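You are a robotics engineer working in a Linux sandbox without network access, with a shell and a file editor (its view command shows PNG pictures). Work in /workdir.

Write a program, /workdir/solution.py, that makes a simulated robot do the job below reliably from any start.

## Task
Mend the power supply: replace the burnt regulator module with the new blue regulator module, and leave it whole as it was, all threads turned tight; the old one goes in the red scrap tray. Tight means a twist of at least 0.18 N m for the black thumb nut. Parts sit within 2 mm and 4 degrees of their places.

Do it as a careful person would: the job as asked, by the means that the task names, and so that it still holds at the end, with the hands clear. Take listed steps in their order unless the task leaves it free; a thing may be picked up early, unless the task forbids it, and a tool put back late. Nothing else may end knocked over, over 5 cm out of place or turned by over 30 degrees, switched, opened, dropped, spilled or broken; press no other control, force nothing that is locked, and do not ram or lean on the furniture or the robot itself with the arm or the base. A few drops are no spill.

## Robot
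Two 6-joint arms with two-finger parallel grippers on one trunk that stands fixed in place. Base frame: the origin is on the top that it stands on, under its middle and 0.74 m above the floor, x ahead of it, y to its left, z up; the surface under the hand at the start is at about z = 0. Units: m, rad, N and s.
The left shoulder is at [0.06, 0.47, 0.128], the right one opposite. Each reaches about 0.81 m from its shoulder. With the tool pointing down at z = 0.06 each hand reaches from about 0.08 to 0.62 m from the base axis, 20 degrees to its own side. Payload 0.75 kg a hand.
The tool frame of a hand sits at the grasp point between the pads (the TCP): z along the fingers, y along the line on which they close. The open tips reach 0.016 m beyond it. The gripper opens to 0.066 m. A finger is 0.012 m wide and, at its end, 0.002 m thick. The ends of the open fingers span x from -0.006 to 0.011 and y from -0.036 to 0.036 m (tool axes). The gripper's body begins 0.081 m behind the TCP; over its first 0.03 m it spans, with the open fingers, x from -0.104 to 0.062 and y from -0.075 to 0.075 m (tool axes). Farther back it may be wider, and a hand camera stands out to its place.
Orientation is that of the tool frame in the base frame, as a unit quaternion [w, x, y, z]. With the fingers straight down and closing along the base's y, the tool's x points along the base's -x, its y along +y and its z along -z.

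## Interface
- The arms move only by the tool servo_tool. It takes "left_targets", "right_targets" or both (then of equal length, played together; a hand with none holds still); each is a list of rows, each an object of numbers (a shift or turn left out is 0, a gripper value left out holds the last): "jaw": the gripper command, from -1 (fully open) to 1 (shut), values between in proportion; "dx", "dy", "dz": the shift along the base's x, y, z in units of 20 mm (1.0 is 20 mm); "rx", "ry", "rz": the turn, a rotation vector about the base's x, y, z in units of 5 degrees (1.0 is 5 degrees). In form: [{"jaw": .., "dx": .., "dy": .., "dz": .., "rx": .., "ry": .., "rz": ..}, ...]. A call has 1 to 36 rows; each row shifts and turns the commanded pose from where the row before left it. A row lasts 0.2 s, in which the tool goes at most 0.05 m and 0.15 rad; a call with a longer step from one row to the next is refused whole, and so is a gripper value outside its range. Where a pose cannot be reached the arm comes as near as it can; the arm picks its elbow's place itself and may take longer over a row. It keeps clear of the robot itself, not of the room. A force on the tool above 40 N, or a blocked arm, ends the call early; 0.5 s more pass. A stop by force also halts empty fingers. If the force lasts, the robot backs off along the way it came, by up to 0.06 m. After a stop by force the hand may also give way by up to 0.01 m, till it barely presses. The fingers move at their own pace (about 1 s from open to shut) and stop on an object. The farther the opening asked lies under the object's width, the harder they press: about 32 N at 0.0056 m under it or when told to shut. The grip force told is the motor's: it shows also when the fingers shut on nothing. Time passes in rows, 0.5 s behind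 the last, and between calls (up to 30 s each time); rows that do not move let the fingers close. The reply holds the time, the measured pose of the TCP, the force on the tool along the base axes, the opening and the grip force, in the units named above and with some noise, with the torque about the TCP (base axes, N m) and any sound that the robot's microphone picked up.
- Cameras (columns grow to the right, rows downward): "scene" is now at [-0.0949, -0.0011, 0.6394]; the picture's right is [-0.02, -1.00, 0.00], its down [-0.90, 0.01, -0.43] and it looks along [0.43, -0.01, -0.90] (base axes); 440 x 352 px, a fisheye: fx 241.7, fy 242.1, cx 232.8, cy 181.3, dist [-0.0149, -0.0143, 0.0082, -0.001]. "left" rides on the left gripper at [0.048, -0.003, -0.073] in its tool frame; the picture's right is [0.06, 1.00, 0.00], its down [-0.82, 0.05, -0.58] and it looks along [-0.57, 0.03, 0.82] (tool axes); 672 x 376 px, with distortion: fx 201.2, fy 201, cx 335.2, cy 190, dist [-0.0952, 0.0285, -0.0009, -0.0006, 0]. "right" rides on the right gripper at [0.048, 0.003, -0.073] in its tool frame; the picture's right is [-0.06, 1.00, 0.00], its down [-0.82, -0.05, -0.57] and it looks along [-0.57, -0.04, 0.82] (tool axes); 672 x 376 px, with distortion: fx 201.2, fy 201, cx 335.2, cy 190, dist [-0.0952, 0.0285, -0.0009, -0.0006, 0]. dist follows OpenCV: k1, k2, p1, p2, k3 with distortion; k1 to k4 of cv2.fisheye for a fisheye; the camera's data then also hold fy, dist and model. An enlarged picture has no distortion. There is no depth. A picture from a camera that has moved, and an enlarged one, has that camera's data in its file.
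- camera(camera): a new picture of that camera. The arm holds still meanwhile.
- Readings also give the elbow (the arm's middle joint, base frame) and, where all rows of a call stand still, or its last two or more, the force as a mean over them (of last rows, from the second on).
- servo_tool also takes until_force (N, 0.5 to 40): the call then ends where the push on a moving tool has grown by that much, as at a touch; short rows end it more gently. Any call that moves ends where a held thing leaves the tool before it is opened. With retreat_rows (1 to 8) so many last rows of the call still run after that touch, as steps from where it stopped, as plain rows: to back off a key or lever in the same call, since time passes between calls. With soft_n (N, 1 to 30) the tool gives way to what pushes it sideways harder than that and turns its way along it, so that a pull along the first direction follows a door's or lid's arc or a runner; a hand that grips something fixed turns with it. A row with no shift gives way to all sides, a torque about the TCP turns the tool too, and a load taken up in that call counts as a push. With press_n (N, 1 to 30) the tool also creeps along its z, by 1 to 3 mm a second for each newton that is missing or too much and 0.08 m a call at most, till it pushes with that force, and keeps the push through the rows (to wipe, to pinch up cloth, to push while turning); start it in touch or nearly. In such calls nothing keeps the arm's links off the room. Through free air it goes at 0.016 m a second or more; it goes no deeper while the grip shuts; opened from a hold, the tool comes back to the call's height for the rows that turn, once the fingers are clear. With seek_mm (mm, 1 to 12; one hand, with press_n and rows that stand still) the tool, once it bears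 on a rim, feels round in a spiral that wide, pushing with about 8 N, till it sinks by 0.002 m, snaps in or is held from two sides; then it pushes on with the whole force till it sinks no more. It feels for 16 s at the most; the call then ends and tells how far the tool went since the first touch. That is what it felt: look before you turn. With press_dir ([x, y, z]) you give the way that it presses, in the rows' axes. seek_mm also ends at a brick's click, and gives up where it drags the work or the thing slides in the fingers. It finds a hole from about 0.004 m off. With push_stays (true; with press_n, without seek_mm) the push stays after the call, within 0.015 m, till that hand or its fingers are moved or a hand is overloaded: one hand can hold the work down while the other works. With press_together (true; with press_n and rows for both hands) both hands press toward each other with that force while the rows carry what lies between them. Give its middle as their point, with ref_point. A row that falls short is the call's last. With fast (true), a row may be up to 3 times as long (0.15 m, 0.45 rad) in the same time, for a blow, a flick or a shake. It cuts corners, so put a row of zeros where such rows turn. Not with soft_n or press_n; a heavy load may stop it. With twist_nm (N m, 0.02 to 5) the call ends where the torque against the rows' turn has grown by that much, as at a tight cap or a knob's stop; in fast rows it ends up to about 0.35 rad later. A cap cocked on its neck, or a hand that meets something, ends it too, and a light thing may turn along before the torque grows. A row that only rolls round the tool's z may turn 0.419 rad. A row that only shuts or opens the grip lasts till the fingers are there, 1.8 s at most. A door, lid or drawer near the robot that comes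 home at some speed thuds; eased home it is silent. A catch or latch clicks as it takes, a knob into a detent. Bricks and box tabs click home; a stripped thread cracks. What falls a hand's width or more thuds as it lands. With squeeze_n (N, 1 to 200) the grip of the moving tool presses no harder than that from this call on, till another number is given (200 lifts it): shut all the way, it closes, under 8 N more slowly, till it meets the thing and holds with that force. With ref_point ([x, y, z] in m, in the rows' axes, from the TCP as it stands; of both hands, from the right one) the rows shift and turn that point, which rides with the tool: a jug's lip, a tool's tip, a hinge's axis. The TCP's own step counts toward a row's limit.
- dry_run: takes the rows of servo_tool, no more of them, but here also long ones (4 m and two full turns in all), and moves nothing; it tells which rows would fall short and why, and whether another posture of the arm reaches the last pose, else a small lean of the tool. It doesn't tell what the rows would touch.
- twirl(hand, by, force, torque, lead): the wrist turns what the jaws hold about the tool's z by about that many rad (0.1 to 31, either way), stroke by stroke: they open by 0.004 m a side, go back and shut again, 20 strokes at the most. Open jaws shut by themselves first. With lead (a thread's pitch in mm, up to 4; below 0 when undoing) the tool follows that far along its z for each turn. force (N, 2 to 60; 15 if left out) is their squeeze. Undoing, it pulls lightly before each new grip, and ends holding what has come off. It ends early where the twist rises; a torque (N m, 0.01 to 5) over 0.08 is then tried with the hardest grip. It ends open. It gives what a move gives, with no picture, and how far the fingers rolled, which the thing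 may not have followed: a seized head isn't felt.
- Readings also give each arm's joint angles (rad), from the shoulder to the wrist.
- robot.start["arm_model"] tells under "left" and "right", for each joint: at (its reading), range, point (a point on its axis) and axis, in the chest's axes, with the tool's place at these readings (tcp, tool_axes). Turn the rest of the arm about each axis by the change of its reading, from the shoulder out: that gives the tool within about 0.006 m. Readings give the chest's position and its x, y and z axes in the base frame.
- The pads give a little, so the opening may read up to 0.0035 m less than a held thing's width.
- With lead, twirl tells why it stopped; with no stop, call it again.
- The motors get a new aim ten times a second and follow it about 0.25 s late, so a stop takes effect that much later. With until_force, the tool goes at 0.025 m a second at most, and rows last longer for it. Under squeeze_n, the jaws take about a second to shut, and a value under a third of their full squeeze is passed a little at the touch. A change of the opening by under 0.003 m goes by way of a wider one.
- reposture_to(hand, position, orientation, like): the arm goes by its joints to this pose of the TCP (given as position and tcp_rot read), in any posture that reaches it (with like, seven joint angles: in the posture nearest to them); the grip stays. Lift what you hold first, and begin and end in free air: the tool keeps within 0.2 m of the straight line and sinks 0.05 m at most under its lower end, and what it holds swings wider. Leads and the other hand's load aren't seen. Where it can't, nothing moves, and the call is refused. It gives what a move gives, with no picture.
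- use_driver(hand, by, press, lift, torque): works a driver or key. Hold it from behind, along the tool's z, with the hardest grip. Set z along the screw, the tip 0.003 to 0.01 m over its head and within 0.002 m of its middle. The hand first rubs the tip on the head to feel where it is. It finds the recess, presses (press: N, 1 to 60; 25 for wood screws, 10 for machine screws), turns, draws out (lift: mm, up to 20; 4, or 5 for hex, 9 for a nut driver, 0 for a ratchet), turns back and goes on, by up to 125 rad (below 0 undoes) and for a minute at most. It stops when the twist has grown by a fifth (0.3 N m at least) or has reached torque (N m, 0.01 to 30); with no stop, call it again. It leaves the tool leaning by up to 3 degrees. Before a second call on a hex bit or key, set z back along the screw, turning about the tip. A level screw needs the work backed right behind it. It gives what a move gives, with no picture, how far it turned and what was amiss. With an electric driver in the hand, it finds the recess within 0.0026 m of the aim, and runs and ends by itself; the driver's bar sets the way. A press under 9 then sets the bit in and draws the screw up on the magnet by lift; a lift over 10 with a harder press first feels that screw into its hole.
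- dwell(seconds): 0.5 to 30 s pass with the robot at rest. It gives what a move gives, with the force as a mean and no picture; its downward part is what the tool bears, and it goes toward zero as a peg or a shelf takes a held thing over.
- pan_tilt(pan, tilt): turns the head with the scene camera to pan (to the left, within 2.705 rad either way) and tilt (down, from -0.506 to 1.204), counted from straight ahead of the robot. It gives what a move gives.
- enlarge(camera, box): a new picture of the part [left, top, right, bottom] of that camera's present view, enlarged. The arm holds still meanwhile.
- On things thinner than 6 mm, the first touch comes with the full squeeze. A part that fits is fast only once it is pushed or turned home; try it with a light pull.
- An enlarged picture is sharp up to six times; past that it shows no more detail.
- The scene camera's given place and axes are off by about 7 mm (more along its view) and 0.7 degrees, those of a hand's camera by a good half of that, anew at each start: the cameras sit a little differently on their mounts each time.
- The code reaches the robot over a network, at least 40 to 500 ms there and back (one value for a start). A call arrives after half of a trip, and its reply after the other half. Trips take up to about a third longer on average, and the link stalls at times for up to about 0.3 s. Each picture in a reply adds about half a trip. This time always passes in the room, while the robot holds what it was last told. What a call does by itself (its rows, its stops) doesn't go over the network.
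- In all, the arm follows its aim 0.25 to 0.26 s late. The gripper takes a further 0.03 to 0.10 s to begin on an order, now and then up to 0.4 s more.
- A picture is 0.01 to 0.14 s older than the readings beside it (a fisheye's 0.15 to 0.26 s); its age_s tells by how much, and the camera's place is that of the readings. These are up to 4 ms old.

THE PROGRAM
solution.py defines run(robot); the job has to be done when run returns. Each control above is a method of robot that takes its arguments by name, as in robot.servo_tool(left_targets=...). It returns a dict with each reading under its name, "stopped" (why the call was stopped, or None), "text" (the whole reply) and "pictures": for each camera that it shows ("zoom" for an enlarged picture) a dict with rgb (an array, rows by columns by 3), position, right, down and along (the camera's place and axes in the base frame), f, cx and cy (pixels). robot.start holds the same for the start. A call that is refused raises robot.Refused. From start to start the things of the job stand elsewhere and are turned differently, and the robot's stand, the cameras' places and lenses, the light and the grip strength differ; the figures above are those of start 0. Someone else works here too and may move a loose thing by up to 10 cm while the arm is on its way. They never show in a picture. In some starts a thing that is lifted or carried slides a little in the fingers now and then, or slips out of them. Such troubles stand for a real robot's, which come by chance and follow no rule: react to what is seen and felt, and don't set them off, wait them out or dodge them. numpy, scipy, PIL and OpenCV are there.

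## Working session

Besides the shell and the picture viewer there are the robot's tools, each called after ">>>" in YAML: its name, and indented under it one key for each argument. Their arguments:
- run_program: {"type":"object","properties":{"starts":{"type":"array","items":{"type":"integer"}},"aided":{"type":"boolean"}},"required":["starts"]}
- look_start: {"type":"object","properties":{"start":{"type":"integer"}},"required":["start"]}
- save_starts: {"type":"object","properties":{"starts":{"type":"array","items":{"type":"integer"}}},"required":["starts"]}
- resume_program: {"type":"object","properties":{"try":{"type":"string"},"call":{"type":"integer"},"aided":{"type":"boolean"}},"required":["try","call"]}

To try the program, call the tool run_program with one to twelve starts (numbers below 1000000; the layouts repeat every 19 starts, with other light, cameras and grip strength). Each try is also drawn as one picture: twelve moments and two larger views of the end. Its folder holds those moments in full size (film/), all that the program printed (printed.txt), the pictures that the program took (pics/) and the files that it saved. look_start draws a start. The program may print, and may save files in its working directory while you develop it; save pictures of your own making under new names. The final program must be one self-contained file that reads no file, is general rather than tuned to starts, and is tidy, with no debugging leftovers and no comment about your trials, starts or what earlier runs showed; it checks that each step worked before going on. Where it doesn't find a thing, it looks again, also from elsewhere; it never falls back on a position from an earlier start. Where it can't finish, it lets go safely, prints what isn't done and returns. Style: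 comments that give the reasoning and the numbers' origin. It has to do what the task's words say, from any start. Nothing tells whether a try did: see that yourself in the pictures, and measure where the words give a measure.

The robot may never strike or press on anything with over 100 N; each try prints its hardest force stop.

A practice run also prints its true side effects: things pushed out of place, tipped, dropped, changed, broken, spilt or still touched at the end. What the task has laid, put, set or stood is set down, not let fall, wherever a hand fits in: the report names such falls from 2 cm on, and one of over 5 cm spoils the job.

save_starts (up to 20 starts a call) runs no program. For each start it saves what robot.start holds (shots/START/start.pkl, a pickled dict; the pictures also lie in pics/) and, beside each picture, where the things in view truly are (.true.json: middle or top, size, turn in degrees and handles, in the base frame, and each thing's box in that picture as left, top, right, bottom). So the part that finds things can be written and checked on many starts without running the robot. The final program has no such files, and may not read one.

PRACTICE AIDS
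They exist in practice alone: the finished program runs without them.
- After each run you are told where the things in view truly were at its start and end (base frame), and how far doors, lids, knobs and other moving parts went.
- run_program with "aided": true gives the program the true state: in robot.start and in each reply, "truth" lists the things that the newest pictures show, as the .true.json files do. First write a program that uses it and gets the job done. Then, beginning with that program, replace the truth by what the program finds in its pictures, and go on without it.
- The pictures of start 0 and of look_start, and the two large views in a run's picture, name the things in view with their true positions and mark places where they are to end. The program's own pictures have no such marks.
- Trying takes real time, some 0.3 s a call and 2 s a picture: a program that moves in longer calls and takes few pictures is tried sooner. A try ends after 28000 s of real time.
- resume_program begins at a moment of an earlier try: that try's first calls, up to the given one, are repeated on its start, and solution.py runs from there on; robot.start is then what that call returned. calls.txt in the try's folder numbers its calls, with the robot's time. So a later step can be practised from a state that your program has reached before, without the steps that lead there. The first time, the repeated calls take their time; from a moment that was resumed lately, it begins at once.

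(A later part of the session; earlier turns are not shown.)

```bash
cd /workdir; cat src/g_job.py | tail -n +381
```

```text
        self.reach_for(nut, grip, self.cover)
        return roll

    def regrip_nut(self, nut, roll, grip=NUT_GRIP):
        """Open the fingers round a nut on its stud, roll them to an angle and centre them on it anew.

        Returns how high the nut stands over the cover.
        """
        arm, self.held = self.arm, None
        arm.jaws(grip.opening - 3 * MM)
        if not arm.anchored:
            arm.anchor()
        arm.roll_to(roll)
        view = self.look_at(nut, nut.pose, 8 * MM)
        leeway = (0.01, 0.01, 0.005, 0.005, 0.005, 0.001)
        fit = self.measure(nut, view, nut.pose, leeway) or best_of(
            self.measure(nut, view, shift(x, y) @ nut.pose, leeway) for x, y in itertools.product((-5 * MM, 0, 5 * MM), repeat=2))
        if not fit:
            raise Trouble("a thumb nut is not where it was")
        nut.pose, nut.mount[2, 3] = self.spun(fit.pose, roll), (inverse(self.cover.pose) @ fit.pose)[2, 3]
        log('nut', nut.mount[2, 3] / MM - 73, mmdeg(gap(nut.pose @ grip.pose, arm.pose)))  #D
        # The soft arm wanders by 2 mm as it rolls, which does no harm.
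        if norm(gap(nut.pose @ grip.pose, arm.pose)[:3]) > 2.5 * MM:
            arm.trim(nut.pose @ grip.pose, (0, 0, 0), 1.5 * MM, 1)
            log('    trimmed', mmdeg(gap(nut.pose @ grip.pose, arm.pose)))  #D
        return nut.mount[2, 3] - COVER_TOP

    def comes_off(self, force):
        """Pull the held part straight up with no more than a force (N), and tell whether it comes free."""
        arm, start = self.arm, self.arm.pose
        for _ in range(24):
            self.check(arm.steer(start, STEP))
            rise = gap(start, arm.pose)[2]
            log('pull', mmdeg(gap(start, arm.pose)), arm.force, arm.load)  #D
            if rise > 0.012 and arm.load > -4.5:
                return True
            if rise > 0.016 or arm.load < -force:  # the supply is coming along
                break
        self.move(start, 0.003, free=False)
        return False

    def undo_nut(self, nut):
        arm = self.arm
        if nut.mount is not None:
            roll = self.reach_for_nut(nut, WRENCH_GRIP)
            self.grasp(nut, WRENCH_GRIP)
            self.check(arm.roll_to(roll - 0.8, 0.1))
            for _ in range(14):
                rise = self.regrip_nut(nut, STROKE)
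                self.grasp(nut, NUT_GRIP)
                self.check(arm.roll_to(-STROKE))
                self.strokes[nut] += 1
                # A nut that is free must not be turned on or let go: it would topple off the stud.
                # One that is not would lift the supply's end at about 8 N.
                if (self.strokes[nut] >= 7 or rise > THREAD - 2 * MM) and self.comes_off(6.5):
                    break
            else:
                raise Trouble("a thumb nut does not come off its stud")
            self.lift(0.015)
        self.settle(nut, [NUT_GRIP])

    def handle_grip(self):
        cover = self.cover
        grip = self.best_grip(cover, self.nearest_first(COVER_GRIPS, cover.pose), space=self.space(*self.with_parts(cover)))
        if not grip:
            raise Trouble("the cover's handle is out of reach")
        return grip

    def lift_cover(self):
        cover, chassis = self.cover, self.chassis
        if cover.mount is not None:
            self.locate(cover)
            self.take(cover, self.handle_grip(), 0.03)
            self.move(shift(z=0.07) @ self.arm.pose)
        self.settle(cover, COVER_GRIPS + HANDLE_END_GRIPS)
        # The cover looks alike from both ends; only the open chassis tells which end has the socket.
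        front = chassis.front
        self.locate(chassis)
        if chassis.front @ front < 0:
            cover.pose, cover.front = cover.pose @ spin(z=np.pi), -cover.front

    # ---- changing the modules

    def scrap_old_module(self):
        old = self.old
        if not self.held:
            self.locate(self.tray)
            if old.mount is not None:
                self.locate(self.chassis)
                grip = self.best_grip(old, self.nearest_first(PULL_GRIPS, old.pose), space=self.space(old, self.chassis))
            elif self.scrapped():
                return
            else:
                self.locate(old)
                grip = self.best_grip(old, steep(MODULE_GRIPS, old.pose))
            if not grip:
                raise Trouble("the burnt module is out of reach")
            self.reach_for(old, grip, self.chassis if old.mount is not None else old)
            self.grasp(old, grip)
            if old.mount is not None and not self.comes_off(14):  # the socket holds with about 8 N
                raise Trouble("the burnt module sticks in its socket")
            self.lift(0.035)
        else:
            self.locate(self.tray)
        self.regard()
        pose = self.resting_pose([self.tray.pose @ shift(z=TRAY_FLOOR)])
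        self.travel(shift(z=0.04) @ self.tool_for(pose))
        before = self.tray.pose
        self.confirm(self.tray, 0.01)
        self.set_down(self.tray.pose @ inverse(before) @ pose)
        old.pose = None  # it settles as it likes
        if not self.scrapped():
            raise Trouble("the burnt module does not lie in the tray")

    def scrapped(self):
        """Whether something as dark and as large as the burnt module lies within the red tray."""
        self.locate(self.tray)
        view = self.look_at(self.tray, self.tray.pose)
        flat = tone(view.flatten(self.tray.pose @ shift(z=0.02), (0.045, 0.037), MM))
        redness = flat[..., 0] - flat[..., 1]
        other = cv2.morphologyEx((redness < 0.4 * np.percentile(redness, 75)).astype(np.uint8), cv2.MORPH_OPEN, np.ones((7, 7), np.uint8))
        log('in tray', other.sum(), np.percentile(redness, [5, 25, 75]), [a.mean() - c for a, c in zip(np.nonzero(other), (37, 45))])  #D
        return 400 < other.sum() < 3000  # square millimetres; the module's faces have 700 to 1750

    def plug_new_module(self):
        new, arm, chassis = self.new, self.arm, self.chassis
        if self.held:
            self.locate(chassis)
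        elif new.mount is not None:
            self.locate(chassis)
            self.reach_for(new, PLUG_GRIP, chassis)
            self.grasp(new, PLUG_GRIP)
            self.lift(0.03)
        else:
            self.align_supply()
            self.turn_new_module()
            self.take(new, PLUG_GRIP)
        self.regard()
        for height in (0.035, 0.015):
            (self.travel if height > 0.02 else self.move)(self.tool_for(chassis.pose @ shift(z=height) @ SEAT))
            self.regard()
            self.confirm(chassis, margin=0)

        def push(goal):
            """The socket's rim stands 7 mm above the seat. Its contacts yield at 12 N and then snap."""
            if self.lower(goal, 15) < 5 * MM and not arm.snapped:
                self.lower(goal, 24)
            return arm.snapped

        self.insert(chassis.pose @ SEAT, 7 * MM, push)
        self.move(shift(z=-3 * MM) @ arm.pose, 0.003, free=False)  # ease the push before the fingers open
        new.mount = SEAT
        self.let_go(chassis.pose @ SEAT)
        self.confirm(chassis, 0.01, 0)
        view = self.look_at(new, new.pose)
        fit = best_of(self.measure(new, view, shift(z=up) @ new.pose, (3 * MM, 3 * MM, 5 * MM, DEG, DEG, DEG)) for up in (0, 5 * MM))
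        log('seated', fit and six(inverse(new.pose) @ fit.pose))  #D
        if not fit or gap(new.pose, fit.pose)[2] > 2.5 * MM:
            raise Trouble("the new module is not home in its socket")

    # ---- closing the supply

    def put_cover_on(self):
        cover, chassis = self.cover, self.chassis
        if cover.mount is None:
            self.settle(cover, COVER_GRIPS + HANDLE_END_GRIPS)
            self.locate(chassis)
            space = self.space(cover, *self.with_parts(chassis))
            grip = self.best_grip(cover, [
                grip for grip in self.nearest_first(COVER_GRIPS, chassis.pose)
                if min(self.room_for(space, shift(z=up) @ chassis.pose @ grip.pose, grip.opening, 0) for up in (0, 0.09)) > 0.01
            ], space=space)
            if not grip:
                raise Trouble("the cover's handle is out of reach")
            self.take(cover, grip, 0.04)
            self.regard()
            self.travel(shift(z=0.09) @ self.tool_for(chassis.pose))
            self.regard()
            # The cover hides what lies below it, so it feels its way down.
            if self.lower(shift(z=0.04) @ self.tool_for(chassis.pose)) > 0:
                raise Trouble("something is in the cover's way")
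            # On the studs' tips it would stand 14 mm high, on one of them 7 mm.
            self.insert(chassis.pose, 0.0135, lambda goal: self.lower(goal) < 3.5 * MM)
            cover.mount = np.eye(4)
            self.let_go(chassis.pose)
        self.locate(cover)
        log('cover on', six(cover.pose))  #D
        if abs(cover.pose[2, 3]) > 3.5 * MM or cover.pose[2, 2] < np.cos(2.5 * DEG):
            cover.mount = None
            raise Trouble("the cover does not sit on the chassis")

    def sight_stud(self, hole):
        """Where a stud truly stands: the cover's hole leaves it 1.2 mm of play, more than the nut's does."""
        self.arm.play([STILL])
        view = self.arm.look(place(hole, STUD_TIP[:, :3]), 0.01)
        fits = [Fit([view], hole @ shift(x, y), lambda *_: STUD_TIP, np.array([1, 0.5, 0.3]) * MM, (3 * MM, 3 * MM) + (1e-5,) * 4)
                for x, y in itertools.product((0, -1.2 * MM, 1.2 * MM), repeat=2)]
        best = max(fits, key=lambda fit: fit.share)
        log('stud', best.share, six(inverse(hole) @ best.pose))  #D
        sketch(view, self.cover, best.pose, [], STUD_TIP)  #D
        return best.pose if best.share > 0.7 else hole

    def start_nut(self, nut, stud):
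        """Put a nut over its stud and give it a first turn."""
        cover = self.cover
        if self.held:
            self.locate(cover)
        else:
            self.settle(nut, [NUT_GRIP])
            space = self.space(nut)
            nut.pose = max((self.spun(nut.pose, roll) for roll in (0, -0.8, 0.8, -1.6, 1.6)),
                           key=lambda pose: min(self.room_for(space, pose @ NUT_GRIP.pose, NUT_GRIP.opening), 0.0085))
            self.take(nut, CARRY_GRIP)
        self.regard()

        def seat(stud):
            return self.spun(stud @ shift(z=COVER_TOP + THREAD - MM), 0.15 - STROKE)

        tool = self.tool_for(seat(cover.pose @ stud))
        self.travel(shift(z=0.045) @ tool @ shift(-self.cover_behind(tool)))
        self.confirm(cover)
        self.move(shift(z=0.07) @ self.tool_for(seat(cover.pose @ stud)))  # from here the stud shows past the nut
        seated = seat(self.sight_stud(cover.pose @ stud))
        # On the stud's tip it would stand 5 mm higher.
        self.insert(seated, 6 * MM, lambda goal: self.lower(goal) < 3 * MM)
        nut.pose = seated
        nut.mount = inverse(cover.pose) @ nut.pose
        self.arm.roll_to(STROKE, 0.16, twist_nm=0.1)

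    def fasten_nut(self, nut, stud):
        if nut.mount is None:
            self.start_nut(nut, stud)
        else:
            self.reach_for_nut(nut, NUT_GRIP)
        for _ in range(14):
            rise = self.regrip_nut(nut, -STROKE)
            self.grasp(nut, NUT_GRIP)
            # A stop by twist swings the wrist back a little, so it only tells that the nut is down.
            if self.arm.roll_to(STROKE, 0.16, twist_nm=0.1) and rise < THREAD / 2 and self.tighten(nut):
                self.locate(self.cover)
                return
        self.let_go(nut.pose)
        self.undo_nut(nut)
        raise Trouble("a thumb nut does not run down its stud")

    def tighten(self, nut):
        """Turn a nut in small steps till the twist, less the wrist's own friction, is enough."""
        arm = self.arm

        def step():
            arm.play(arm.roll_rows(0.05) + [STILL] * 2)
            log('twist', arm.twist, arm.opening)  #D
            return arm.twist

        self.regrip_nut(nut, -0.8, WRENCH_GRIP)
        friction = np.median([step() for _ in range(5)])
        self.grasp(nut, WRENCH_GRIP)
        # The twist grows by 0.04 N m a step, so two readings in a row rule out noise.
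        twists = [step()]
        while len(twists) < 30:
            twists.append(step())
            if np.mean(twists[-2:]) - friction > TIGHT - 0.02:
                print(f"a thumb nut is tightened to {twists[-1] - friction:.2f} N m")
                self.held = None
                arm.jaws(WRENCH_GRIP.opening)
                self.move(shift(z=BACK) @ arm.pose, 0.006)
                return True
        return False

    # ---- the order of work, and what to do when a step fails

    def steps(self):
        (far, near), (far_stud, near_stud) = self.nuts, STUDS
        return [("get ready", self.prepare),
                ("bring the supply within reach", self.align_supply),
                ("turn the new module on its side", self.turn_new_module),
                ("undo the first nut", lambda: self.undo_nut(far)),
                ("undo the second nut", lambda: self.undo_nut(near)),
                ("lift the cover off", self.lift_cover),
                ("put the burnt module in the scrap tray", self.scrap_old_module),
                ("plug the new module in", self.plug_new_module),
                ("put the cover on", self.put_cover_on),
                ("fasten the first nut", lambda: self.fasten_nut(far, far_stud)),
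                ("fasten the second nut", lambda: self.fasten_nut(near, near_stud)),
                ("put the supply back in its place", self.restore_supply),
                ("take the hand clear", lambda: self.travel(self.middle))]

    def recover(self, keep_hold):
        """Get the hand free after a trouble. A loose part may stay in it for another try."""
        arm, thing = self.arm, self.held
        if not arm.anchored:
            arm.anchor()
        if thing and thing.mount is not None:
            pose = frame(self.chassis.pose[:3, 3], turn((0, 0, heading(self.chassis.pose)))) @ thing.mount
            self.move(shift(z=min(0, self.tool_for(pose)[2, 3] - arm.pose[2, 3])) @ arm.pose, 0.003, free=False)
            self.let_go(pose)
        elif thing and not keep_hold:
            self.lay_aside()

    def give_up(self):
        """Let go of what is still held, on whatever lies below it, and take the hand clear."""
        if self.held:
            while self.lower(shift(z=-0.04) @ self.arm.pose) < -7 * MM:
                pass
            self.let_go(self.arm.pose @ self.in_hand)
        self.travel(self.middle)

    def perform(self, step):
        """Do a step, trying it up to six times; returns whether it was done."""
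        for attempt in range(7):
            try:
                if attempt:
                    self.recover(keep_hold=attempt % 2 == 1)
                if attempt < 6:
                    step()
                    return True
            except (Trouble, self.robot.Refused) as trouble:
                print(f"trouble: {trouble}")
                log('TROUBLE', trouble, traceback.format_exc().count('File'), [l.strip()[-30:] for l in traceback.format_exc().split('\n') if 'File' in l][1:])  #D
                if not isinstance(trouble, Trouble):
                    self.arm.forget_command()
        return False


def run(robot):
    job = Job(robot)
    steps = job.steps()
    for done, (_, step) in enumerate(steps):
        if not job.perform(step):
            job.perform(job.give_up)
            print("Not done: " + "; ".join(name for name, _ in steps[done:-1]))
            return
    print("The power supply is mended.")
```

```bash
cd /workdir; cat src/f_hand.py
```

```text
# ---------------------------------------------------------------- finding, taking and setting down

# The middle of the pads' contact, in the tool frame: the fingertips lie 3.5 mm off the tool's axis.
PAD = np.array([3.5, 0, 10]) * MM
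SLACK = 14 * MM  # how much wider than a thing the fingers open for it
STEP = 2.5 * MM  # near contact: the arm presses 1 to 4 N harder for each millimetre
BACK = 35 * MM  # from this far back the camera sees a thing between the fingers
# How far a fit may stray from its guess (m and rad): for a thing that lies level, and for one that may lean.
LEVEL, FREE = (0.02, 0.02, 0.5 * MM, 0.5 * DEG, 0.5 * DEG, 0.4), (0.02,) * 3 + (0.3,) * 3
# The arm stays within the width of its own foot, since a wall may stand beside that.
ELBOW_LIMIT, HAND_LIMIT = 0.495, 0.535


class Grip:
    """A way to hold a thing: the tool's pose in the thing's frame, and the width between the pads."""

    def __init__(self, point, closing, pointing, width, squeeze=200, pad=PAD):
        closing, pointing = unit(np.array(closing, float)), unit(np.array(pointing, float))
        self.pose = frame(np.array(point) * MM, np.c_[np.cross(closing, pointing), closing, pointing]) @ shift(*-pad)
        self.width, self.squeeze, self.opening = width * MM, squeeze, width * MM + SLACK


def best_of(fits):
    return max(filter(None, fits), key=lambda fit: fit.score, default=None)


class Worker:
    """The left arm at the bench: it finds things, moves clear of them, takes them and sets them down."""

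    def __init__(self, robot, things):
        self.robot, self.things = robot, things
        self.arm = Arm(robot, "left")
        self.shoulder = self.arm.chain.points[1]
        self.middle = standing(0.3, 0.2, self.outward(np.array([0.3, 0.2])), 0.22) @ DOWN
        self.head_lens = robot.start["pictures"]["scene"]
        self.bench, self.head, self.views = None, None, []
        self.held = self.grip = self.in_hand = None

    # ---- moving clear of things

    def space(self, *leaving):
        return Space(self.bench, [thing for thing in self.things
                                  if thing.pose is not None and thing not in (*leaving, self.held)])

    def outward(self, point):
        """The direction from the shoulder to a point, as an angle."""
        return np.arctan2(*(point[:2] - self.shoulder[:2])[::-1])

    def upright(self, point, roll=0.0):
        """The tool pointing down at a point, its last joint turned by an angle about the tool's z."""
        return frame(point) @ spin(z=self.outward(point)) @ DOWN @ spin(z=roll + self.arm.zero[5] * self.arm.roll_sign)

    def body(self, opening):
        """Points all over the hand and what it holds, in the tool frame."""
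        if self.held:
            return np.vstack([hand_points(self.arm.opening), place(self.in_hand, hull(self.held.solid))])
        return hand_points(opening)

    def clearance(self, space, joints, points, strictness=20):
        """How far some points of the tool frame, and the forearm, keep from everything.

        Each millimetre beyond the sideways limits costs as many as the strictness says.
        """
        pose, links, _ = self.arm.chain.links(joints)
        points = place(pose, points)
        # With the elbow folded, the robot's guard keeps the hand 0.115 m from the middle of its column and upper arm.
        own = np.vstack([links[0], np.linspace(links[1], links[2], 6)])
        spare = norm(points[:, None] - own).min() - 0.115 if joints[2] > 2.3 else 1.0
        points = np.vstack([points, np.linspace(links[2], links[4], 8) - (0, 0, 0.04)])
        beyond = max(links[2, 1] - ELBOW_LIMIT, points[:, 1].max() - HAND_LIMIT)
        # The mat's height is known well, so 3 mm above it are as good as 8 mm beside a thing.
        return min(spare, space.clearance(points), points[:, 2].min() + 5 * MM, 0.022 - strictness * beyond)

    def room_for(self, space, pose, opening, back=BACK):
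        """The hand's clearance at a pose and on the way in along its fingers; below 0 if out of reach."""
        points, least = hand_points(opening), np.inf
        if space.clearance(place(pose, points)) == 0:
            return 0.0
        for distance in (0, back):
            joints = self.arm.posture(pose @ shift(z=-distance))
            least = min(least, -1.0 if joints is None else self.clearance(space, joints, points))
            if least <= 0:
                break
        return least

    def raised(self, pose, height):
        """The posture above a pose, drawn in or out a little where the arm's reach needs it."""
        way = self.outward(pose[:3, 3])
        for slide in (0, -0.03, 0.03, -0.06, 0.06, -0.1, 0.1, 0.15):
            above = shift(slide * np.cos(way), slide * np.sin(way), max(0, height - pose[2, 3])) @ pose
            joints = self.arm.posture(above)
            if joints is not None and self.arm.chain.links(joints)[1][2, 1] < ELBOW_LIMIT:
                return above
        raise Trouble("no posture above a pose")

    def route(self, goal):
        """The lowest clear way to a pose, up, across and down, as a joint path; None if there is none."""
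        arm, space = self.arm, self.space()
        points = self.body(arm.opening)
        if arm.posture(goal) is None:
            return None
        ends = [self.clearance(space, joints, points, 1) for joints in (arm.joints, arm.posture(goal))]
        ways = []
        for via, height in itertools.product(([], [arm.posture(self.middle)]), (0, 0.06, 0.09, 0.12, 0.15, 0.18, 0.21, 0.25)):
            try:
                up = arm.line(self.raised(arm.pose, height))
                across = up[-1:]
                for joints in (*via, arm.posture(self.raised(goal, height))):
                    across += arm.swing(joints, across[-1])
                down = arm.line(goal, start=across[-1])
            except Trouble:
                continue
            # Swings are quick and loose, so they need more room than the straight moves at the ends.
            needs = (min(0.01, ends[0] - 2 * MM), 0.022, min(0.01, ends[1] - 2 * MM))
            spare = min(self.clearance(space, joints, points, 1) - need
                        for path, need in zip((up, across, down), needs) for joints in path)
            ways.append((spare, up + across + down))
            if spare >= 0:
                break
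        spare, path = max(ways, key=lambda way: way[0], default=(-1, None))
        log('travel', len(ways), len(path or ()), round(spare / MM))  #D
        return path if spare > -0.01 else None

    def travel(self, goal):
        path = self.route(goal)
        if not path:
            raise Trouble("no clear way for the hand")
        self.go(path)

    def swing_to(self, goal):
        """Swing to a pose high above the things, for which no map is needed; False if out of reach."""
        joints = self.arm.posture(goal)
        if joints is None or self.arm.chain.links(joints)[1][2, 1] > ELBOW_LIMIT:
            return False
        self.go(self.arm.swing(joints))
        self.arm.play([STILL])
        return True

    def check(self, stopped):
        self.check_hold()
        if stopped:
            raise Trouble(f"the hand was stopped: {stopped}")

    def go(self, path, **options):
        self.check(self.arm.follow(path, **options))

    def move(self, goal, stride=0.01, **options):
        self.go(self.arm.line(goal, stride), **options)

    # ---- finding

    def head_view(self, points=None):
        """A picture from the head: of the bench's left half, or enlarged round some points."""
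        box = [80, 20, 380, 320]
        if points is not None:
            pixels = self.head.project(points) - self.head.centre
            radius = norm(pixels)[:, None]  # the lens is close to an equidistant fisheye
            lens = self.head_lens
            pixels = pixels / radius * lens["f"] * np.arctan(radius / self.head.f) + (lens["cx"], lens["cy"])
            size = lens["rgb"].shape[1::-1]
            box = [int(v) for v in (*np.maximum(pixels.min(0), 0), *np.minimum(pixels.max(0), size))]
        picture = self.robot.enlarge(camera="scene", box=box)["pictures"]["zoom"]
        return View(picture, camera_pose(picture))

    def open_wide(self):
        if not self.held and self.arm.opening < FULL_OPENING - 5 * MM:
            self.arm.jaws(FULL_OPENING)

    def survey(self):
        """Map the bench anew, from the head and from stations spread over the hand's reach."""
        arm, views = self.arm, []
        if self.bench:
            self.travel(self.middle)
        self.open_wide()
        for x, y, lean, roll in ((0.3, 0.15, -0.25, 1.57), (0.26, 0, -0.25, 1.57), (0.12, 0.13, -0.25, 1.57),
                                 (0.12, 0.13, 0, 0), (0.26, 0, 0, 0), (0.38, 0.1, 0, 0), (0.38, 0.1, -0.5, 2.6),
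                                 (0.36, 0.3, -0.5, 2.6), (0.36, 0.3, -0.25, 1.57), (0.34, 0.4, 0, 0)):
            station = standing(x, y, self.outward(np.array([x, y])), 0.22) @ spin(y=lean) @ DOWN @ spin(z=roll)
            if self.swing_to(shift(z=0.05 * bool(self.held)) @ station):
                views.append(arm.look())
        self.head = self.head_view()
        self.bench = Bench([self.head, *views])
        for thing in self.things:
            if thing.pose is not None and thing is not self.held:
                self.bench.forget(thing)
        self.views = views + [self.head_view(rectangle(x, x + 0.32, y, y + 0.32, 0))
                              for x in (-0.05, 0.2) for y in (-0.1, 0.17)]
        log('survey', len(views))  #D
        dump('survey', head=vd(self.head), views=[vd(v) for v in self.views], heights=self.bench.heights.copy())  #D

    def vantages(self, point, distance):
        """Poses from which the camera has a clear look at a point, the nearest first."""
        arm, space, found = self.arm, self.space(), []
        points = self.body(FULL_OPENING)
        for farther in (1, 1.4):
            for lean, roll in itertools.product((0, -0.35, 0.35, -0.7, 0.6), np.arange(-3, 4) * 0.8):
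                ray = turn((0, -14 * DEG, 0))[:, 2] * farther * distance  # that way the picture is free of the fingers
                sight = arm.mount[:3, 3] + np.outer((0, 0.65, 1), ray)
                pose = spin(z=self.outward(point)) @ spin(y=lean) @ DOWN @ spin(z=roll)
                pose[:3, 3] = point - place(pose, sight[2])
                joints = arm.posture(pose)
                if joints is not None and self.clearance(space, joints, points) > 0.02:
                    hidden = space.clearance(place(pose, sight[:2])) < 0.01
                    found.append((np.abs(joints - arm.joints).max() + 3 * abs(lean) + 3 * hidden + 5 * farther, pose))
            if len(found) > 3:
                break
        poses = []
        for _, pose in sorted(found, key=lambda pair: pair[0]):
            if all(norm(gap(pose, other)[3:]) > 1 for other in poses):
                poses.append(pose)
        return poses

    def neighbours(self, thing, pose):
        return [(other.solid, other.pose) for other in self.things if other is not thing and other.pose is not None
                and (other is self.held or norm(other.pose[:3, 3] - pose[:3, 3]) < other.radius + thing.radius + 0.02)]

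    def look_at(self, thing, pose, margin=0.012):
        self.arm.play([STILL])
        view = self.arm.look(place(pose, thing.solid.corners), margin)
        self.check_hold()
        if self.held:
            self.held.pose = view.tool @ self.in_hand
        return view

    def measure(self, thing, view, guess, leeway=None, axes=np.eye(3)):
        """Fit a thing to a picture from a near guess; None unless the picture bears it out."""
        others = self.neighbours(thing, guess)
        if thing.solid is COVER and unit(view.eye - place(guess, (0, 0, COVER_TOP))) @ guess[:3, 2] > 0.45:
            fit = find_cover(view, guess, [pair for pair in others if pair[0] is not CHASSIS])
            log('  fit cover', fit and (fit.matched, fit.expected, mmdeg(gap(guess, fit.pose))))  #D
            sketch(view, thing, fit.pose if fit else guess, [], VENTS)  #D
            return fit
        fit = Fit([view], guess, lambda view, pose: thing.solid.edges(view, pose, others),
                  np.array([4, 2.5, 1.5, 0.8, 0.5]) * MM, leeway or (FREE if thing.fallen else LEVEL), axes)
        likeness = thing.likeness(view, fit.pose, others)
        log('  fit', thing.name, fit.matched, round(fit.share, 2), round(likeness, 2), mmdeg(gap(guess, fit.pose)))  #D
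        sketch(view, thing, fit.pose, others)  #D
        fit.score = fit.share + likeness
        # True fits score 1.4 and more; other things taken for this one stay under 1.2.
        return fit if fit.matched > 25 and fit.share > 0.42 and fit.score > 1.2 else None

    def recognise(self, thing, view, guess):
        """The thing in a picture, at a guessed pose or within a few centimetres of it."""
        fits, middle = [self.measure(thing, view, guess)], place(guess, thing.solid.middle)
        if not fits[0] or fits[0].share < 0.8:
            starts = [thing.polish(view, pose) for _, pose in thing.guesses(view, middle, 0.03, 1)]
            fits += [self.measure(thing, view, start) for start in starts]
        if thing.fallen and not any(fit and fit.share > 0.8 for fit in fits):
            fits += [self.measure(thing, view, start) for start in thing.tumbles(view, middle)]
        return best_of(fits)

    def candidates(self, thing):
        """Where the survey's pictures suggest that a thing lies, the likeliest first."""
        found = []
        for view in self.views:
            ray = view.rays(np.array(view.rgb.shape[1::-1]) * (0.5, 0.5 if view.tool is None else 0.3))
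            found += thing.guesses(view, view.eye - ray * view.eye[2] / ray[2], 0.17, 2)
        taken = [place(other.pose, other.solid.middle) for other in self.things
                 if other is not thing and other.solid is thing.solid and other.pose is not None]
        for score, pose in sorted(found, key=lambda pair: -pair[0]):
            middle = place(pose, thing.solid.middle)
            if score > 0.3 and all(norm(middle - other) > 1.5 * thing.radius for other in taken):
                log('candidate', thing.name, round(score, 2), middle / MM)  #D
                taken.append(middle)
                yield pose

    def inspect(self, thing, guess, looks):
        """Look at a place from up to so many sides, till the thing is recognised there."""
        poses = self.vantages(place(guess, thing.solid.middle), 0.12 + 1.3 * thing.radius)
        for path in itertools.islice(filter(None, map(self.route, poses[:4])), looks):
            self.go(path)
            self.open_wide()
            fit = self.recognise(thing, self.look_at(thing, guess, 0.035 if thing.fallen else 0.02), guess)
            if fit:
                self.record(thing, fit.pose)
                return True
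        return False

    def locate(self, thing):
        """Find a thing: where it last was, or else anywhere on the bench."""
        if thing.pose is not None and self.inspect(thing, thing.pose, 2):
            return
        for attempt in range(3):
            if thing.pose is not None or attempt or not self.views:
                print(f"looking for {thing.name} again")
                self.forget(thing)
                self.survey()
            thing.fallen |= attempt > 0 and thing.mount is None
            if any(self.inspect(thing, guess, 2) for guess in itertools.islice(self.candidates(thing), 4)):
                return
        raise Trouble(f"{thing.name} cannot be found")

    def with_parts(self, thing):
        """A thing and all that moves with it."""
        return [part for part in self.things if part.mount is not None] if thing.mount is not None else [thing]

    def forget(self, thing):
        for part in self.with_parts(thing):
            part.pose = None

    def record(self, thing, pose):
        """Note where a thing is."""
        if thing.symmetry == 2 and pose[:3, 0] @ thing.front < 0:
            pose = pose @ spin(z=np.pi)
        for part in self.with_parts(thing):
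            part.pose = pose if part is thing else pose @ inverse(thing.mount) @ part.mount
            part.front = part.pose[:3, 0]
            self.bench.forget(part)
        check(self, thing)  #D

    def confirm(self, thing, within=6 * MM, margin=0.012):
        """Measure a thing anew from where the hand is now."""
        fit = self.measure(thing, self.look_at(thing, thing.pose, margin), thing.pose)
        if not fit or norm(gap(thing.pose, fit.pose)[:3]) > within:
            raise Trouble(f"{thing.name} is not where it was")
        self.record(thing, fit.pose)

    # ---- taking and setting down

    def best_grip(self, thing, grips, pose=None, space=None):
        """The first of some grips that has ample room, or the roomiest that will do; None if none does."""
        pose, space = thing.pose if pose is None else pose, space or self.space(thing)
        best, most = None, 5 * MM
        for grip in grips:
            room = self.room_for(space, pose @ grip.pose, grip.opening)
            if room > most + (2 * MM if best else 0):
                best, most = grip, room
            if most > 0.012:
                break
        return best

    def reach_for(self, thing, grip, landmark=None):
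        """Bring the open fingers round a thing, after a last look at it or at what it is mounted on."""
        self.arm.jaws(grip.opening)
        self.travel(thing.pose @ grip.pose @ shift(z=-BACK))
        self.confirm(landmark or thing)
        goal = thing.pose @ grip.pose
        self.move(goal @ shift(z=-0.02), 0.006)
        self.arm.trim(goal @ shift(z=-0.02), goal[:3, 2], 0.4 * MM, 14)
        aim = goal
        for _ in range(3):  # friction in the shoulder may hold the hand up by a few millimetres
            self.move(aim, 0.005, free=False)
            short = gap(self.arm.pose, goal)[2]
            log('at', mmdeg(gap(goal, self.arm.pose)))  #D
            if abs(short) < 1.5 * MM:
                break
            aim = shift(z=np.clip(short, -3 * MM, 3 * MM)) @ aim
        if norm(gap(goal, self.arm.pose)[:3]) > 5 * MM:
            raise Trouble(f"the fingers did not get round {thing.name}")

    def grasp(self, thing, grip):
        arm = self.arm
        arm.play(arm.relax())
        arm.jaws(0, squeeze_n=grip.squeeze)
        log('grasp', thing.name, arm.opening, arm.grip_force)  #D
        if abs(arm.opening + MM - grip.width) > 3 * MM:  # the pads give by about a millimetre
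            arm.jaws(grip.opening)
            raise Trouble(f"the grip on {thing.name} failed")
        self.held, self.grip, self.in_hand, thing.fallen = thing, grip, inverse(arm.pose) @ thing.pose, False
        self.empty_bias, self.views = arm.bias.copy(), []  # the survey's pictures are out of date now

    def take(self, thing, grip, height=0.025):
        self.reach_for(thing, grip)
        self.grasp(thing, grip)
        self.lift(height)

    def lift(self, height):
        self.held.mount = None
        self.move(shift(z=height) @ self.arm.pose, 0.005)

    def check_hold(self):
        """The fingers close on nothing when a thing has slipped out."""
        thing = self.held
        if thing and self.arm.opening < self.grip.width - 6 * MM:
            self.held, self.arm.bias = None, self.empty_bias
            if thing.mount is None:
                thing.pose, thing.fallen = None, True
            raise Trouble(f"{thing.name} slipped out of the fingers")

    def regard(self):
        """Measure how the held thing sits in the fingers now; it may have slid or swung between the pads."""
        thing, arm = self.held, self.arm
        view = self.look_at(thing, arm.pose @ self.in_hand, 8 * MM)

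        def fit_from(x, z, swing):
            slide = shift(*PAD) @ shift(x * MM, 0, z * MM) @ spin(y=swing * DEG) @ shift(*-PAD)
            return self.measure(thing, view, view.tool @ slide @ self.in_hand,
                                (8 * MM, 2 * MM, 8 * MM, 3 * DEG, 10 * DEG, 3 * DEG), view.tool[:3, :3])

        fit = fit_from(0, 0, 0)
        if not fit or fit.share < 0.7 or norm(gap(thing.pose, fit.pose)[:3]) > 2.5 * MM:
            # Fins and knurls repeat, so a pose farther off must match clearly more edges to be believed.
            for other in filter(None, itertools.starmap(fit_from, itertools.product((0, -5, 5), (0, 6), (0, -12, 12)))):
                if not fit or other.matched * other.share > 1.15 * fit.matched * fit.share:
                    fit = other
        if fit:
            thing.pose, self.in_hand = fit.pose, inverse(view.tool) @ fit.pose
            log('in hand', thing.name, six(self.in_hand @ self.grip.pose))  #D
            check(self, thing)  #D
        return fit

    def tool_for(self, pose):
        """The tool's pose that puts the held thing at a pose."""
        return pose @ inverse(self.in_hand)

    def set_down(self, pose):
        """Carry the held thing to a pose on the bench, press it lightly onto that and let go."""
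        self.travel(shift(z=0.025) @ self.tool_for(pose))
        self.regard()
        goal = self.tool_for(pose)
        self.move(shift(z=0.01) @ goal, 0.006)
        self.lower(goal)
        self.let_go(pose)

    def lower(self, goal, force=4):
        """Go down to a pose in small steps till the hand bears with a force (N); returns the height left."""
        arm = self.arm
        for _ in range(30):
            self.check(arm.steer(goal, -STEP))
            height = gap(goal, arm.pose)[2]
            log('down', mmdeg(gap(goal, arm.pose)), arm.force, arm.load)  #D
            if arm.snapped or height < -7 * MM or arm.load > force:
                break
        return height

    def insert(self, pose, entry, push):
        """Put the held part into a close fit that begins at a height (m) over its pose.

        push(goal) lowers the tool and tells whether the part went in. The arm scatters by half a
        millimetre, so a part that catches is tried at the same place again, and then round about.
        """
        angles = np.array([0, 3, 1, 4, 2, 5]) * np.pi / 3
        for x, y in [(0, 0)] * 3 + list(1.3 * MM * np.c_[np.sin(angles), np.cos(angles)]):
            self.move(shift(z=entry + 0.016) @ self.tool_for(pose), 0.006)
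            slide = self.regard() and self.in_hand @ self.grip.pose
            if slide is None or norm(place(slide, PAD) - PAD) > 9 * MM or norm(turn_vector(slide)) > 12 * DEG:
                raise Trouble(f"{self.held.name} sits badly in the fingers")
            goal = self.tool_for(pose @ shift(x, y))
            self.move(shift(z=entry + 0.01) @ goal, 0.003)
            log('hover', x / MM, y / MM, mmdeg(gap(goal, self.arm.pose)))  #D
            if push(goal):
                return
            self.move(shift(z=entry + 0.01) @ goal, 0.003, free=False)
        raise Trouble(f"{self.held.name} does not go into its place")

    def let_go(self, pose):
        arm, thing = self.arm, self.held
        self.held, thing.front = None, pose[:3, 0]
        self.record(thing, pose)
        arm.jaws(self.grip.opening)
        arm.bias = self.empty_bias
        self.move(arm.pose @ shift(z=-BACK), 0.006)

    def spots(self, space, radius, near):
        """Places on the bare mat with a radius of room, the best first: roomy and near a point."""
        grid = np.array(list(itertools.product(np.arange(-0.04, 0.5, 0.02), np.arange(-0.1, 0.5, 0.02), [0])))
        room, reach = space.room(grid), norm(grid[:, :2] - self.shoulder[:2])
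        cost = 0.3 * norm(grid[:, :2] - near[:2]) - np.minimum(room, radius + 0.05) + 0.5 * np.abs(reach - 0.38)
        return [grid[k] for k in np.argsort(cost) if room[k] > radius and 0.22 < reach[k] < 0.53]
```

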